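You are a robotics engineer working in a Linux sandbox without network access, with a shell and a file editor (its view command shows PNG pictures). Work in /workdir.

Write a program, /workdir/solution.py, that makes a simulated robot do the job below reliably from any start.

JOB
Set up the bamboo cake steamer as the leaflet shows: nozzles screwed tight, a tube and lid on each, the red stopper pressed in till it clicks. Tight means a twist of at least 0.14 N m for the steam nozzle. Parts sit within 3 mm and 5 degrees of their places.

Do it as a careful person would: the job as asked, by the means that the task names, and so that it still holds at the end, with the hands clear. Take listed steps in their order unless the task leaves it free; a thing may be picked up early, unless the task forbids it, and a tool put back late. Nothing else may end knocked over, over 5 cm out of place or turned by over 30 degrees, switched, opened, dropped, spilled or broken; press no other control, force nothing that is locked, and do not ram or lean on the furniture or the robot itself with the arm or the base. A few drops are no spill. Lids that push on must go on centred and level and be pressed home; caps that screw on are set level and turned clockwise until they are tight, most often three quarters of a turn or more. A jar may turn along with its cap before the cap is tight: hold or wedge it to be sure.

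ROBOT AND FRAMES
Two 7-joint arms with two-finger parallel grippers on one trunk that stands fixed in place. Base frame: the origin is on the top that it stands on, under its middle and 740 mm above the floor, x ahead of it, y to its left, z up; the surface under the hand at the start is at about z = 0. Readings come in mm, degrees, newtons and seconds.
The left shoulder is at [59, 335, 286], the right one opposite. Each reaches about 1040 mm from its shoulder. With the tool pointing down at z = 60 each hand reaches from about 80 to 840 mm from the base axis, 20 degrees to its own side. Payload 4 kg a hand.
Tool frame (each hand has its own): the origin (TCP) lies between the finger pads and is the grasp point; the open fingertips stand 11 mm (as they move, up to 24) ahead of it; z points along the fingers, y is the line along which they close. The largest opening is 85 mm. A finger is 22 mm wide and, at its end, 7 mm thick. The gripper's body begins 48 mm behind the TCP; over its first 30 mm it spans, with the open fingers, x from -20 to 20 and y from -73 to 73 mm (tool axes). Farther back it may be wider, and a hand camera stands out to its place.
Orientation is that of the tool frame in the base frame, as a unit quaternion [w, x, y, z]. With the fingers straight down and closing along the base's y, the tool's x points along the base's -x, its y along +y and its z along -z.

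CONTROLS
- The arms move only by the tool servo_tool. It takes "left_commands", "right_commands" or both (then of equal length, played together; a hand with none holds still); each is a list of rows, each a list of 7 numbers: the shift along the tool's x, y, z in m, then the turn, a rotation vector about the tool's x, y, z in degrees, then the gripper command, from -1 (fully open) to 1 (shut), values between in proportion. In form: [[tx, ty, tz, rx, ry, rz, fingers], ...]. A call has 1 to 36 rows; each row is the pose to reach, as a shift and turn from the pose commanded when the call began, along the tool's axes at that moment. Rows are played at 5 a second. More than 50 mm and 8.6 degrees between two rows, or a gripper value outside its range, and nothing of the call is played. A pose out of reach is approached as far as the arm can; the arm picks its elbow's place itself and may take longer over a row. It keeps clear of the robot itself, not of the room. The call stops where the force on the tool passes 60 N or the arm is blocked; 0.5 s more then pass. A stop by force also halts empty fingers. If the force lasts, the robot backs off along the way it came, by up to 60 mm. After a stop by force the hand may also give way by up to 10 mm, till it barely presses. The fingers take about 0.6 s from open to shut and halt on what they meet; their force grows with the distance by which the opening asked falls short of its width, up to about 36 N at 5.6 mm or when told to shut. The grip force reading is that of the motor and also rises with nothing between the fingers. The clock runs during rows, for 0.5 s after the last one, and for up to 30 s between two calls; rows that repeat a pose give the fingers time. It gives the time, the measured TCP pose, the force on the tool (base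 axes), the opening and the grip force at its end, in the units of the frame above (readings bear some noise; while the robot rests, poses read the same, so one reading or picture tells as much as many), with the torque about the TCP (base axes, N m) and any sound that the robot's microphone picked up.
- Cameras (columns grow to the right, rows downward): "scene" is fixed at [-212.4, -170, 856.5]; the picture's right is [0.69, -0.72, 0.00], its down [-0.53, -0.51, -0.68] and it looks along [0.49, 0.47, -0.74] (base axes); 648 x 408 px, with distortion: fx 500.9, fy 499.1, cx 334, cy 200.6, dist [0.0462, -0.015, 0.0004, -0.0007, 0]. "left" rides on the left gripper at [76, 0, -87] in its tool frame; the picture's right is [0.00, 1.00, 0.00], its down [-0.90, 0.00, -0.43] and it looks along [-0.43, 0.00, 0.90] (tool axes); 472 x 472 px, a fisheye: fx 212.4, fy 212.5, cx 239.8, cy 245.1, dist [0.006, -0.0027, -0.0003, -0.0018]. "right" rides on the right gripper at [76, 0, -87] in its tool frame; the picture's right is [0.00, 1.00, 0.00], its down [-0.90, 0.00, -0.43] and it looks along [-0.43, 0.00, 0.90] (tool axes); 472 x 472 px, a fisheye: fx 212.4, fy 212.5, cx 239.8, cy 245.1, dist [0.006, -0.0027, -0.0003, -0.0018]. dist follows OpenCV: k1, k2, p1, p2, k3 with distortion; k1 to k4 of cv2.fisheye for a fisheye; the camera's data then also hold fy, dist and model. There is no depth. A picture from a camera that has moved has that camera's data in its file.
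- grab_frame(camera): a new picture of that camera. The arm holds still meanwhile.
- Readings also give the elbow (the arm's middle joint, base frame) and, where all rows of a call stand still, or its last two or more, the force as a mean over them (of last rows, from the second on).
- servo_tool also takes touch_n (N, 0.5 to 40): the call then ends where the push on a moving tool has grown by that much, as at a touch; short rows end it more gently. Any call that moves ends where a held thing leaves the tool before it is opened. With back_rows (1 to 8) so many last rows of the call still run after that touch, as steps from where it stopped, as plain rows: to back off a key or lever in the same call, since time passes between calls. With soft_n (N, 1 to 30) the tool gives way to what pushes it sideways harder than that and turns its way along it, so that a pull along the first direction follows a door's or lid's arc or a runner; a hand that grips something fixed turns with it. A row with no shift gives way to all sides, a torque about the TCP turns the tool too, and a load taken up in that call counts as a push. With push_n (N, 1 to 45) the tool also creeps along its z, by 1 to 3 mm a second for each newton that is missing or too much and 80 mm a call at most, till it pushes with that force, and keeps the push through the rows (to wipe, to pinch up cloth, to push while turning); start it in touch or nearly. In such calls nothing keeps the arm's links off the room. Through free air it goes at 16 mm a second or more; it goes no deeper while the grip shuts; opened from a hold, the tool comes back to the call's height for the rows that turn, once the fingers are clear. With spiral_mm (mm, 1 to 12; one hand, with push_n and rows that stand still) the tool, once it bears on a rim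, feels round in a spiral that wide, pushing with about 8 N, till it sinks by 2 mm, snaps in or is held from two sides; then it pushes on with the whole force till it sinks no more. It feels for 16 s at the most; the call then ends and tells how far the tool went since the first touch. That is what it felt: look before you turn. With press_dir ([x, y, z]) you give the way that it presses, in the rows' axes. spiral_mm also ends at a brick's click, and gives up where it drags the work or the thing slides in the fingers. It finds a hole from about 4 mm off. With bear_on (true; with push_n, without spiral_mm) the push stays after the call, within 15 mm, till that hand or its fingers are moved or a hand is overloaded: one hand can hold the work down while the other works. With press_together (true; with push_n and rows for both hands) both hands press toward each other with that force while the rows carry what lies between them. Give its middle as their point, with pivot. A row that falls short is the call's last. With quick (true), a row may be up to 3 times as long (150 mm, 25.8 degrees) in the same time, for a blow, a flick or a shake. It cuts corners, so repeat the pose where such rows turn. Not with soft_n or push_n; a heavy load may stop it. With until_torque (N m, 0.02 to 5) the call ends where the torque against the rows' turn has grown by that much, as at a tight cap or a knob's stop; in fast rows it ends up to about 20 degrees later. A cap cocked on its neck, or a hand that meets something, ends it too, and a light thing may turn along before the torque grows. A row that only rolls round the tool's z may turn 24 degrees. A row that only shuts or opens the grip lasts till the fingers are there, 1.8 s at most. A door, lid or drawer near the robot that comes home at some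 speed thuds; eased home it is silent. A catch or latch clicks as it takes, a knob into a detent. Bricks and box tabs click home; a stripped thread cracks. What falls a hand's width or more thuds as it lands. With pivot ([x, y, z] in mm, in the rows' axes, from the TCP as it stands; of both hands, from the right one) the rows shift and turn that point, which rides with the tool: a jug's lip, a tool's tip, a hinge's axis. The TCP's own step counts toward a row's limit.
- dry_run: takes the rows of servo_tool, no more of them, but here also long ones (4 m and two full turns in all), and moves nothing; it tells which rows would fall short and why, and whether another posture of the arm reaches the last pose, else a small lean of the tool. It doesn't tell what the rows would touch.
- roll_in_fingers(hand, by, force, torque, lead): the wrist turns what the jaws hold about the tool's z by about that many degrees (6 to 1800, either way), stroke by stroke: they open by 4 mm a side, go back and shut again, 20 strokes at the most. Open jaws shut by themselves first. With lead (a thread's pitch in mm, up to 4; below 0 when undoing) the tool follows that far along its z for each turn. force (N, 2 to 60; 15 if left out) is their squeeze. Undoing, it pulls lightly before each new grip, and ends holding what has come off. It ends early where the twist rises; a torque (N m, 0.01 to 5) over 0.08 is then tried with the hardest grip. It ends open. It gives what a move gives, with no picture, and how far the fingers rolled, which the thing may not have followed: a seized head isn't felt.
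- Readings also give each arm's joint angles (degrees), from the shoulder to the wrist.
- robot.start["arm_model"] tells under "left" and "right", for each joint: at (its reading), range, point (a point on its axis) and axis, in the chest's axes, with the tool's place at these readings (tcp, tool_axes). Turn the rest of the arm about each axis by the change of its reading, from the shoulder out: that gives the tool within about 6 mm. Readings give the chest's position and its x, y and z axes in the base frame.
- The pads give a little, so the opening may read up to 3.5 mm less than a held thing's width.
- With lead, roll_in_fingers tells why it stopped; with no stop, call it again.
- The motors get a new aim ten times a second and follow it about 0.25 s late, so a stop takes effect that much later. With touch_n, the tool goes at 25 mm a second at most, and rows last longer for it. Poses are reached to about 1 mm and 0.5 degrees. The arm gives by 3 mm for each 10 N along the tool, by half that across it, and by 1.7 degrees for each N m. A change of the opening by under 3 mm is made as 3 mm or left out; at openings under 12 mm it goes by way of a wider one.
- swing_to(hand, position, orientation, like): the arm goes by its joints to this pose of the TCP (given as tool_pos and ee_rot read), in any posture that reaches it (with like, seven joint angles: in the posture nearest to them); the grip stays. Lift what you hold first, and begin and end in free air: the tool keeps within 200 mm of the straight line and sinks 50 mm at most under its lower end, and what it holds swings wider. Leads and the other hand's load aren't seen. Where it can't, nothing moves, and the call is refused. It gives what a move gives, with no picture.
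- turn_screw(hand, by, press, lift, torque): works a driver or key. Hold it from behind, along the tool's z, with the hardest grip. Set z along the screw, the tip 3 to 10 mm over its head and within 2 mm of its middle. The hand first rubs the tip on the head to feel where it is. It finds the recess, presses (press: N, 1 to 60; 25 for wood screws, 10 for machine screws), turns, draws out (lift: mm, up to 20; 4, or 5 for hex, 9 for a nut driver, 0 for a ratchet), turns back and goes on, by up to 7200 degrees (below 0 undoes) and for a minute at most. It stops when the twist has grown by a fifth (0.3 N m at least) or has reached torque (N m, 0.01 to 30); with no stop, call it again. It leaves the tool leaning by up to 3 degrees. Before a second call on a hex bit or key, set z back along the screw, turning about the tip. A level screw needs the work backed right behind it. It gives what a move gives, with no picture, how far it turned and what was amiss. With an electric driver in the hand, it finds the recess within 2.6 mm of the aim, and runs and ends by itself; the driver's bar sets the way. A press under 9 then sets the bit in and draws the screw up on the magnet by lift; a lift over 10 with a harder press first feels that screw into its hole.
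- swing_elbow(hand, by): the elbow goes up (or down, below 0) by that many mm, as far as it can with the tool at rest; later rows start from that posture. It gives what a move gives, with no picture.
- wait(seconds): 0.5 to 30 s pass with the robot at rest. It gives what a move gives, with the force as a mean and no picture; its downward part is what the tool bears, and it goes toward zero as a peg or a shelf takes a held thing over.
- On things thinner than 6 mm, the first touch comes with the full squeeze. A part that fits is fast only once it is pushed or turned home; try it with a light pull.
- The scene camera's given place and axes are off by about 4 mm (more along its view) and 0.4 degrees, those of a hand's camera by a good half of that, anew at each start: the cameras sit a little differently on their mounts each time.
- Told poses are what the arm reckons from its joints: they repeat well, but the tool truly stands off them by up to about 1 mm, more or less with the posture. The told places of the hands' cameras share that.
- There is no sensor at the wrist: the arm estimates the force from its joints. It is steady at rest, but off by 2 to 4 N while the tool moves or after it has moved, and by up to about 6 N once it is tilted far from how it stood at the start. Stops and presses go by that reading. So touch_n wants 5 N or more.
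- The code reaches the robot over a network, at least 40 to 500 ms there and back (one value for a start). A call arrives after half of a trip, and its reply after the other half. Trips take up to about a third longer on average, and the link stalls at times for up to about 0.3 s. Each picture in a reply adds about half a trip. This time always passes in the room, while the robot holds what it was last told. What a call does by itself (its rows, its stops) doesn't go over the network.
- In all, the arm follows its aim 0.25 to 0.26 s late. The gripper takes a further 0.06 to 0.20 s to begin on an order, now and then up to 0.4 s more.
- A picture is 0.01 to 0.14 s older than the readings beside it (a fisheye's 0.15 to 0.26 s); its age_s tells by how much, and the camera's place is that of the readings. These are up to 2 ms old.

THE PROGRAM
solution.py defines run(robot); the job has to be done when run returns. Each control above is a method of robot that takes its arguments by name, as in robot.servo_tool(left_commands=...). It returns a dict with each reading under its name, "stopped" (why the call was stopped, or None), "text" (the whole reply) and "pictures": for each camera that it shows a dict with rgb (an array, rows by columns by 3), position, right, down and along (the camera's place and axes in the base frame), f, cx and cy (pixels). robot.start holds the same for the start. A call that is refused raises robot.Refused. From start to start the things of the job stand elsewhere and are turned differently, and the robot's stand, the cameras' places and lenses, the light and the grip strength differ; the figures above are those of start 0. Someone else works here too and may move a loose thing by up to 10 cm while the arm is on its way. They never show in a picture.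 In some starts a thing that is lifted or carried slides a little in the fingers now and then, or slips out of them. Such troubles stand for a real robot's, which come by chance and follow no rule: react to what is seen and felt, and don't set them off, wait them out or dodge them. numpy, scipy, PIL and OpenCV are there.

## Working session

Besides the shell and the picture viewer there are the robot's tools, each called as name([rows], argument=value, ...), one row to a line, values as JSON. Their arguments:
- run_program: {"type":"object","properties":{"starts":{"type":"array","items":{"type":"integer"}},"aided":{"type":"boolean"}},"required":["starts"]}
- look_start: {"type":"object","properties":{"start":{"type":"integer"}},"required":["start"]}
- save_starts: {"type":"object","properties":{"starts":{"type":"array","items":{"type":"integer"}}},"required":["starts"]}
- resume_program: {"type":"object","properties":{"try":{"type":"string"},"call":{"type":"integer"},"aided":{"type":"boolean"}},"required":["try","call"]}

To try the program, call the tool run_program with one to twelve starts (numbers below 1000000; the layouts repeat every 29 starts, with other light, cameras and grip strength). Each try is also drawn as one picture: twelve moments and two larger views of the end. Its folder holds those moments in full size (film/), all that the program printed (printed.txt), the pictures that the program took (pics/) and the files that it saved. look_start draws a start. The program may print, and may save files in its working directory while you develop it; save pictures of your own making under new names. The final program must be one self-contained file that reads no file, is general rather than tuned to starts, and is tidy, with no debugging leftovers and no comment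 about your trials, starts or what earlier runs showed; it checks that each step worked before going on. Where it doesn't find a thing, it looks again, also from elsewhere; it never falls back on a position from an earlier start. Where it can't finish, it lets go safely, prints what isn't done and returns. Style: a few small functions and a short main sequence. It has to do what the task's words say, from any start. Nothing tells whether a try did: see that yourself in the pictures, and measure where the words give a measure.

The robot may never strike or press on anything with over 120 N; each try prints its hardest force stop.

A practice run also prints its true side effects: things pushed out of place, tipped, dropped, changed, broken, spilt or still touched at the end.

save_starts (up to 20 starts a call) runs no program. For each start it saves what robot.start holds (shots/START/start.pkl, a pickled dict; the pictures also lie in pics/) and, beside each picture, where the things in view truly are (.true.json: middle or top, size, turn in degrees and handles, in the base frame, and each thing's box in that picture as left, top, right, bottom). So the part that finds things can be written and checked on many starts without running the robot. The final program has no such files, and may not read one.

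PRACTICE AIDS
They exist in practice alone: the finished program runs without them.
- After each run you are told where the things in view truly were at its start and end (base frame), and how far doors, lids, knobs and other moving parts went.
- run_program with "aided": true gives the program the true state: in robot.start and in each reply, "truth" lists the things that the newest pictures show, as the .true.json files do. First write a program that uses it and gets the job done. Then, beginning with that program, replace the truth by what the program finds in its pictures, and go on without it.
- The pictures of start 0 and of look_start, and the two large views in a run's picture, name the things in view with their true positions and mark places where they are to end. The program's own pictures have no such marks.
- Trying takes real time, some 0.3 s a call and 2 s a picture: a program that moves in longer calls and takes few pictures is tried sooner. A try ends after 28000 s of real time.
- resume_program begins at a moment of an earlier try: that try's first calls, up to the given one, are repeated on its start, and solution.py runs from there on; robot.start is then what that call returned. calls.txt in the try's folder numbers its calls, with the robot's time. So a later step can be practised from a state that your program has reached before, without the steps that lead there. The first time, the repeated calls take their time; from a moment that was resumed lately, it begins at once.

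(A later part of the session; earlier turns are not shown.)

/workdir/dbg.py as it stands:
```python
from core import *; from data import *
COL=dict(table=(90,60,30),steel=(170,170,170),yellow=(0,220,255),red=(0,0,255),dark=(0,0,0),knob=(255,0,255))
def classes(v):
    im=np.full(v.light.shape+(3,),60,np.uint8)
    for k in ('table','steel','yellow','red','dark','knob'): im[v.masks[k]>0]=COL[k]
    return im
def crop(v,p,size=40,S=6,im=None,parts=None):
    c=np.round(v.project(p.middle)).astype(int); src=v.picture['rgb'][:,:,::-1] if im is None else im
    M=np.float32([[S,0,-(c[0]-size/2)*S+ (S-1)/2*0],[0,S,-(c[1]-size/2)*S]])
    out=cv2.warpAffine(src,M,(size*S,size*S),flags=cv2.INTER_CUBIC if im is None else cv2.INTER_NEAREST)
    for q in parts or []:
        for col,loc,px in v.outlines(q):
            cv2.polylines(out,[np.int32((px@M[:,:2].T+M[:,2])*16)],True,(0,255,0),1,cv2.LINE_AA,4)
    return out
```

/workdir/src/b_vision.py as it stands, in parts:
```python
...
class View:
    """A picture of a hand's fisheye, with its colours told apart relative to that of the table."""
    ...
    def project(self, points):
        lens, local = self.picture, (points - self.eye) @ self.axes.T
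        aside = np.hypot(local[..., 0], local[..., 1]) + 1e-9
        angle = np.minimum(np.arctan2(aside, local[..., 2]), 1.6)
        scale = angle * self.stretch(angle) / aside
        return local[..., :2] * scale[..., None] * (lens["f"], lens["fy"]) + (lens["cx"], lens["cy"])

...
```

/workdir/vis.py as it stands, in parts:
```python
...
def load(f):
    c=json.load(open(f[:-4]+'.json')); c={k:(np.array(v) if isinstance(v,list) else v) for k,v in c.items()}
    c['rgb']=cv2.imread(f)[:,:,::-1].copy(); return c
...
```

View /workdir/pics/lay.png

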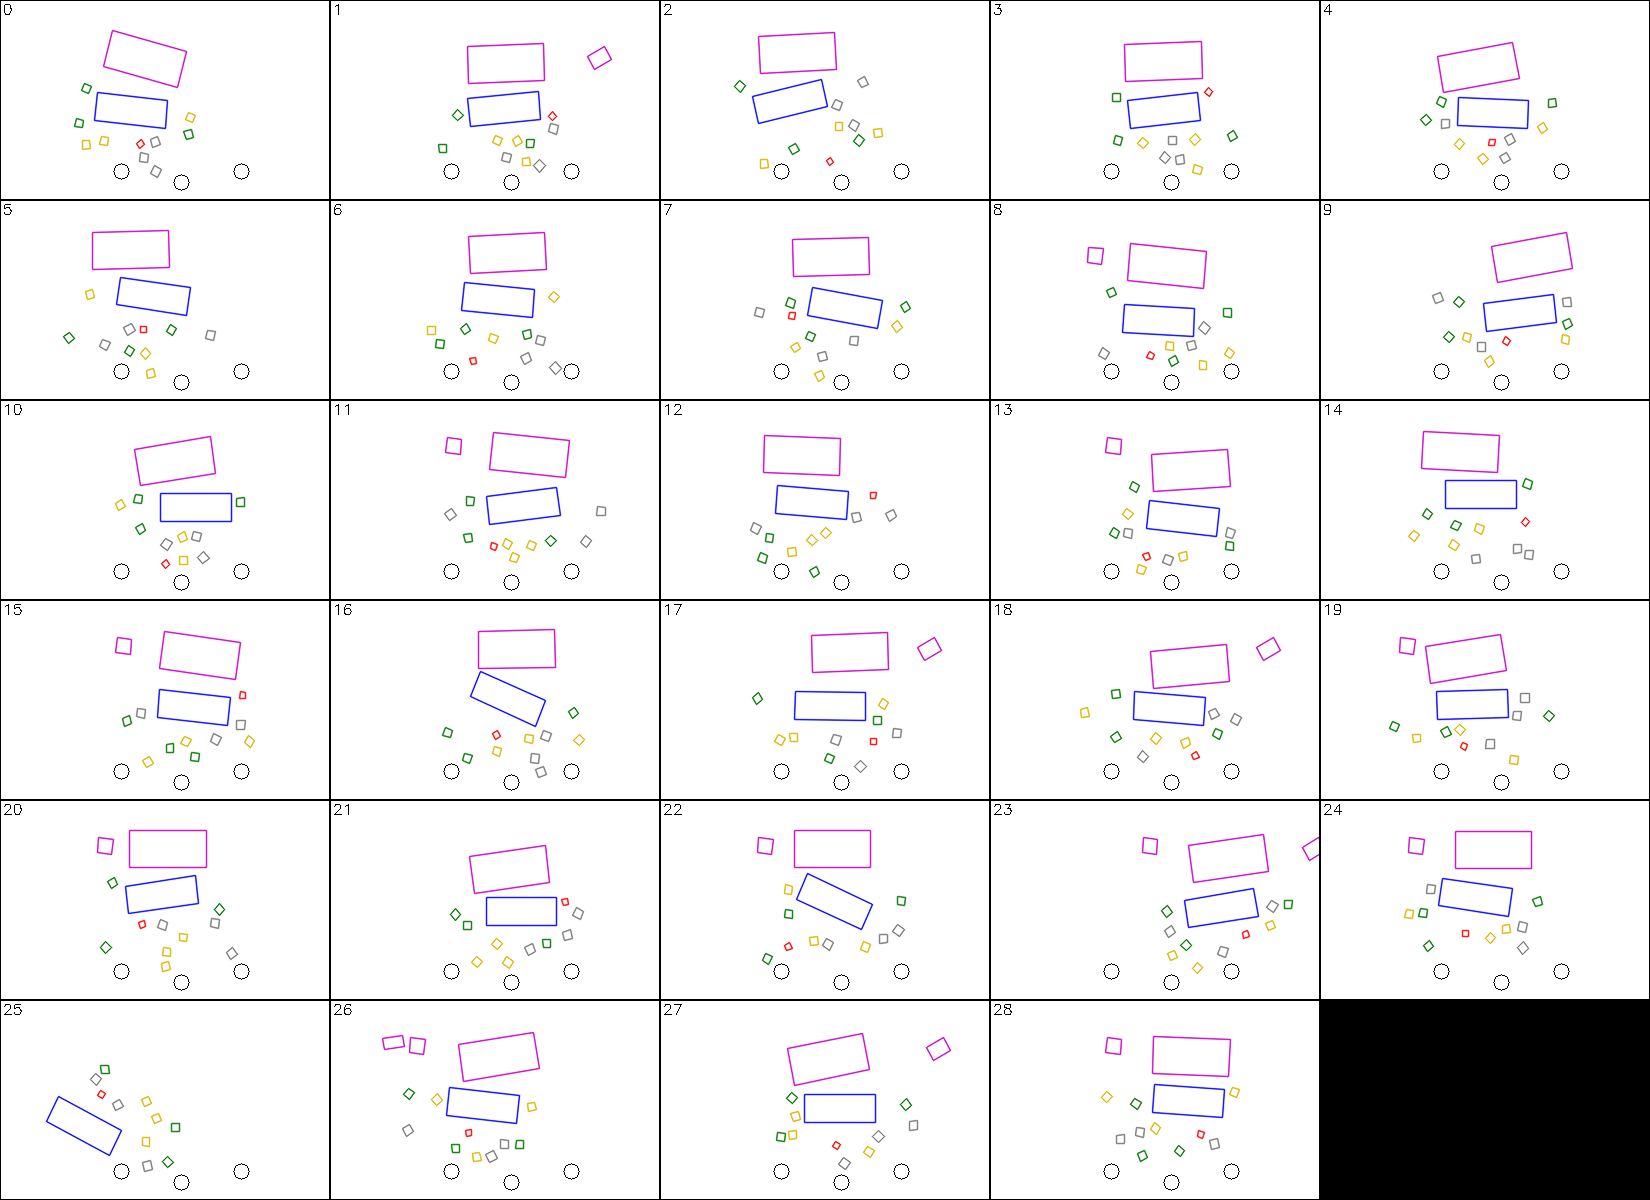

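```bash
cd /workdir; ls runs/006_start24/pics/*.png runs/003_start0/pics/*.png runs/009_start24/pics/*.png runs/007_start24/pics/*.png | tr '\n' ' '; cat runs/006_start24/printed.txt | cut -c1-250 | head -40; cat runs/006_start24/calls.txt | head -70 | cut -c1-150; cat runs/006_start24/pics/$(ls runs/006_start24/pics | grep right.json | sed -n 2p)
```

```text
runs/003_start0/pics/000_left.png runs/003_start0/pics/000_right.png runs/003_start0/pics/000_scene.png runs/003_start0/pics/004_left.png runs/003_start0/pics/006_left.png runs/003_start0/pics/008_left.png runs/003_start0/pics/010_left.png runs/003_start0/pics/013_left.png runs/003_start0/pics/016_left.png runs/003_start0/pics/019_left.png runs/003_start0/pics/021_left.png runs/003_start0/pics/025_left.png runs/003_start0/pics/027_left.png runs/003_start0/pics/029_left.png runs/003_start0/pics/033_left.png runs/003_start0/pics/037_left.png runs/003_start0/pics/042_left.png runs/006_start24/pics/000_left.png runs/006_start24/pics/000_right.png runs/006_start24/pics/000_scene.png runs/006_start24/pics/008_right.png runs/006_start24/pics/012_right.png runs/006_start24/pics/019_left.png runs/006_start24/pics/021_left.png runs/006_start24/pics/023_left.png runs/006_start24/pics/027_left.png runs/006_start24/pics/029_left.png runs/006_start24/pics/043_right.png runs/006_start24/pics/047_right.png runs/006_start24/pics/055_left.png runs/006_start24/pics/057_left.png runs/006_start24/pics/072_right.png runs/006_start24/pics/075_right.png runs/006_start24/pics/083_left.png runs/006_start24/pics/085_left.png runs/006_start24/pics/098_right.png runs/006_start24/pics/102_right.png runs/006_start24/pics/109_left.png runs/006_start24/pics/111_left.png runs/007_start24/pics/000_left.png runs/007_start24/pics/000_right.png runs/007_start24/pics/000_scene.png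 runs/007_start24/pics/013_right.png runs/007_start24/pics/016_right.png runs/007_start24/pics/019_right.png runs/007_start24/pics/029_right.png runs/007_start24/pics/033_right.png runs/007_start24/pics/043_right.png runs/007_start24/pics/047_right.png runs/007_start24/pics/049_right.png runs/007_start24/pics/052_right.png runs/007_start24/pics/055_right.png runs/007_start24/pics/058_right.png runs/007_start24/pics/067_right.png runs/007_start24/pics/070_right.png runs/009_start24/pics/050_right.png runs/009_start24/pics/052_right.png runs/009_start24/pics/058_right.png runs/009_start24/pics/065_right.png runs/009_start24/pics/072_right.png runs/009_start24/pics/078_right.png runs/009_start24/pics/080_right.png runs/009_start24/pics/083_right.png runs/009_start24/pics/085_right.png runs/009_start24/pics/087_right.png runs/009_start24/pics/089_right.png runs/009_start24/pics/092_right.png runs/009_start24/pics/101_right.png runs/009_start24/pics/105_right.png runs/009_start24/pics/108_right.png like [ 37.  -1.   0. 103.  -0.  78.  98.] 0.0
swing t 3.0 [299.6, -150.0, 330.0] [0.002, 0.382, 0.924, 0.001] F [0.9, 1.1, 0.7] T [-0.1, 0.05, -0.18] op 85.3 0.2 J [30.1, -1.0, -6.6, 103.3, 0.1, 77.4, 98.3] None
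like [   5.    2.   -0.  100.   -0.   78. -110.] 0.0
swing t 17.0 [380.3, 300.1, 329.7] [0.0, 0.609, 0.793, 0.0] F [-0.6, 1.0, -0.5] T [-0.07, -0.21, -0.04] op 85.3 0.0 J [-3.5, 2.3, -9.0, 100.1, 0.3, 77.6, -110.6] None
at t 26.3 [257.6, 201.3, 27.6] [-0.001, 0.382, 0.924, 0.0] F [0.0, 0.2, 1.7] T [-0.07, 0.08, -0.21] op 60.3 0.1 J [63.1, 52.8, -11.7, 79.3, 12.1, 49.2, 56.9] None
grip stopper t 28.1 [257.7, 201.3, 27.6] [-0.002, 0.383, 0.924, 0.001] F [-0.2, 0.4, 1.8] T [-0.11, 0.05, -0.19] op 31.7 34.9 J [63.0, 52.7, -11.7, 79.3, 12.2, 49.1, 56.8] None
held t 35.1 [448.7, -370.5, 301.1] [0.001, 0.611, 0.792, 0.0] F [1.4, -0.2, 0.7] T [-0.02, 0.18, -0.17] op 31.7 34.4 J [-0.3, 11.9, 7.1, 94.1, -1.5, 73.9, 112.5] None
view t 43.2 [435.0, -313.0, 315.7] [0.422, 0.515, 0.67, -0.326] F [-2.9, 1.3, 1.2] T [0.32, -0.07, 0.44] op 85.3 0.0 J [20.8, 43.8, -51.0, 92.6, -33.5, -6.8, -112.3] None
view t 44.9 [433.2, -304.9, 264.3] [0.538, 0.451, 0.585, -0.407] F [-2.7, -0.5, 0.7] T [0.29, 0.22, 0.33] op 85.3 0.1 J [8.8, 81.9, -79.7, 105.3, 1.7, -38.2, -102.4] None
at t 77.9 [232.7, 62.6, 25.8] [0.0, 0.383, 0.924, -0.001] F [0.1, 1.2, 1.6] T [-0.23, 0.02, -0.16] op 60.1 0.0 J [58.1, 41.1, -11.6, 109.2, 14.8, 31.3, 55.2] None
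grip nozzle t 79.7 [232.3, 62.7, 29.1] [-0.001, 0.383, 0.924, 0.001] F [-1.2, 1.9, 4.9] T [-0.33, 0.01, -0.14] op 29.1 34.0 J [58.0, 40.6, -11.8, 109.5, 14.8, 31.2, 55.3] None
held t 85.3 [449.2, -371.0, 301.7] [0.001, 0.61, 0.792, -0.003] F [1.8, 1.2, -0.6] T [-0.15, 0.12, -0.05] op 29.1 34.7 J [3.6, 12.1, 12.0, 93.9, -2.3, 74.3, 113.5] None
view t 92.7 [434.2, -312.8, 314.9] [0.422, 0.514, 0.672, -0.326] F [-2.5, 0.6, 1.3] T [0.33, 0.04, 0.35] op 85.3 0.1 J [20.7, 43.9, -51.3, 92.9, -34.0, -7.1, -111.8] None
view t 94.4 [434.1, -305.4, 265.2] [0.536, 0.449, 0.586, -0.41] F [0.9, 0.0, 0.8] T [0.34, 0.13, -0.34] op 85.3 0.2 J [8.7, 81.9, -79.8, 105.0, 1.8, -37.7, -102.8] None
at t 119.1 [290.0, -111.8, 37.8] [0.0, 0.383, 0.924, -0.001] F [0.1, 0.8, 2.1] T [-0.11, -0.07, -0.08] op 60.3 0.1 J [37.2, 31.7, -8.1, 130.1, 13.2, 19.1, 78.4] None
grip lid t 121.0 [290.0, -111.1, 39.3] [0.0, 0.383, 0.924, -0.001] F [1.7, 0.2, 5.4] T [-0.03, 0.17, -0.13] op 16.4 34.8 J [37.1, 31.5, -8.2, 130.0, 13.1, 19.4, 78.5] None
held t 125.8 [451.0, -368.5, 300.3] [0.0, 0.605, 0.796, 0.0] F [0.9, 0.9, 2.7] T [-0.05, 0.13, -0.26] op 16.4 35.1 J [0.2, 12.4, 7.5, 93.8, -1.7, 74.0, 113.2] None
view t 133.3 [434.2, -312.9, 315.9] [0.423, 0.516, 0.671, -0.324] F [-2.4, 0.8, 0.6] T [0.23, -0.02, 0.15] op 85.3 0.0 J [19.6, 45.1, -54.1, 92.7, -45.6, -8.5, -98.5] None
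view t 135.0 [432.5, -306.0, 264.4] [0.533, 0.449, 0.585, -0.415] F [-1.6, 0.7, -0.9] T [0.0, 0.2, 0.05] op 85.3 0.0 J [8.2, 87.8, -86.2, 104.9, -3.9, -37.4, -90.8] None
at t 157.0 [421.2, -197.6, 71.3] [0.003, 0.383, 0.924, 0.002] F [-0.2, 1.4, 1.5] T [-0.29, -0.13, -0.11] op 60.3 0.0 J [14.9, 31.2, -7.0, 116.9, 7.0, 32.0, 108.0] None
grip tube t 158.8 [421.1, -197.5, 71.2] [0.003, 0.383, 0.924, 0.002] F [0.0, 1.4, 1.7] T [-0.31, -0.1, -0.1] op 41.6 34.7 J [14.9, 31.2, -7.0, 116.9, 7.0, 32.0, 108.0] None
held t 163.7 [450.9, -368.4, 300.1] [-0.002, 0.608, 0.794, -0.001] F [0.6, -0.1, 1.6] T [-0.19, -0.07, -0.25] op 41.6 34.6 J [-3.5, 12.6, 2.9, 93.4, -0.6, 74.3, 111.6] None
view t 170.8 [434.4, -313.0, 294.8] [0.422, 0.515, 0.672, -0.325] F [-1.0, 1.0, 0.1] T [0.16, 0.02, 0.01] op 85.3 0.0 J [18.4, 48.8, -57.2, 94.0, -42.0, -12.1, -98.9] None
view t 172.5 [433.3, -304.9, 244.8] [0.536, 0.449, 0.585, -0.41] F [-2.8, 0.1, -0.6] T [0.16, 0.14, 0.37] op 85.3 0.0 J [8.2, 90.7, -85.8, 105.2, -1.4, -38.5, -89.8] None
1 3.0 s swing_to
2 17.0 s swing_to
3 19.2 s servo_tool
4 22.4 s servo_tool
5 24.5 s servo_tool
6 24.7 s grab_frame
7 26.3 s servo_tool
8 28.1 s servo_tool
9 28.3 s grab_frame
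10 30.8 s servo_tool
11 35.1 s servo_tool
12 38.4 s servo_tool
13 41.8 s servo_tool
14 42.0 s grab_frame
15 43.2 s servo_tool
16 43.4 s grab_frame
17 44.9 s servo_tool
18 45.1 s grab_frame
19 46.8 s servo_tool
20 49.9 s servo_tool
21 50.0 s grab_frame
22 51.4 s servo_tool
23 51.6 s grab_frame
24 54.8 s servo_tool
25 58.0 s servo_tool
26 61.3 s servo_tool
27 65.5 s servo_tool
28 67.2 s servo_tool
29 68.8 s servo_tool
30 70.1 s servo_tool
31 72.5 s servo_tool
32 74.8 s servo_tool
33 76.4 s servo_tool
34 76.6 s grab_frame
35 77.9 s servo_tool
36 79.7 s servo_tool
37 79.9 s grab_frame
38 82.4 s servo_tool
39 85.3 s servo_tool
40 88.6 s servo_tool
41 91.4 s servo_tool
42 92.7 s servo_tool
43 92.9 s grab_frame
44 94.4 s servo_tool
45 94.6 s grab_frame
46 96.8 s servo_tool
47 99.7 s servo_tool
48 102.3 s servo_tool
49 105.9 s servo_tool
50 108.4 s servo_tool
51 109.2 s servo_tool
52 111.1 s servo_tool
53 113.5 s servo_tool
54 115.3 s servo_tool
55 117.4 s servo_tool
56 117.5 s grab_frame
57 119.1 s servo_tool
58 121.0 s servo_tool
59 121.2 s grab_frame
60 123.0 s servo_tool
61 125.8 s servo_tool
62 128.4 s servo_tool
63 132.0 s servo_tool
64 133.3 s servo_tool
65 133.5 s grab_frame
66 135.0 s servo_tool
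67 135.2 s grab_frame
68 137.5 s servo_tool
69 140.4 s servo_tool
70 142.9 s servo_tool
{"position": [202.2, 254.9, 175.2], "right": [0.7063, 0.7079, -0.0008], "down": [0.6405, -0.6387, 0.4264], "along": [0.3014, -0.3016, -0.9046], "f": 212.4, "cx": 239.8, "cy": 245.1, "fy": 212.5, "dist": [0.006, -0.0027, -0.0003, -0.0018], "model": "fisheye", "age_s": 0.211}
```

```bash
cd /workdir; cat > t3.py <<'EOF'
from dbg import *; from vis import load
def hand_blocks(opening):
    pad, tip = opening / 2, 24 - 13 * (opening / 85) ** 2
    slabs = [((-11, 11, pad, pad + 9, tip), (-11, 11, pad, pad + 14, tip - 38)),
             ((-19, 19, pad, pad + 27, tip - 42), (-19, 19, 10, 73, -72))]
    slabs += [tuple((a, b, -d, -c, z) for a, b, c, d, z in slab) for slab in slabs]
    slabs += [((-20, 20, -35, 35, -48), (-38, 38, -38, 38, -100))]
    return [np.array([(x, y, z) for a, b, c, d, z in np.linspace(*slab, 4)
                      for x in np.linspace(a, b, 3) for y in np.linspace(c, d, 3)]) for slab in slabs]
CAM=np.array([[0,1,0],[-.904,0,-.427],[-.427,0,.904]])
def toolpose(p):
    A=np.array([p[k] for k in('right','down','along')]); R=A.T@CAM
    return p['position']-R@[76,0,-87],R
if __name__=='__main__':
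  ims=[]
  for f,w in(('000',85),('008',60),('012',31.7),('047',29.1),('075',16.4),('102',41.6)):
    p=load(f'runs/006_start24/pics/{f}_right.png'); v=View(p); t,R=toolpose(p); im=p['rgb'][:,:,::-1].copy()
    for b in hand_blocks(w): cv2.polylines(im,[cv2.convexHull(np.int32(v.project(t+b@R.T)))],True,(0,255,0))
    print(t.round(1)); ims.append(im)
  cv2.imwrite('pics/t3.png',np.vstack([np.hstack(ims[:3]),np.hstack(ims[3:])]))
EOF
python3 t3.py
```

```text
[454.8 -67.1 363.7]
[255.9 201.2  88.2]
[258.  201.1  27.4]
[232.8  62.5  28.9]
[ 290.4 -111.4   39.2]
[ 421.4 -197.7   71.3]
```

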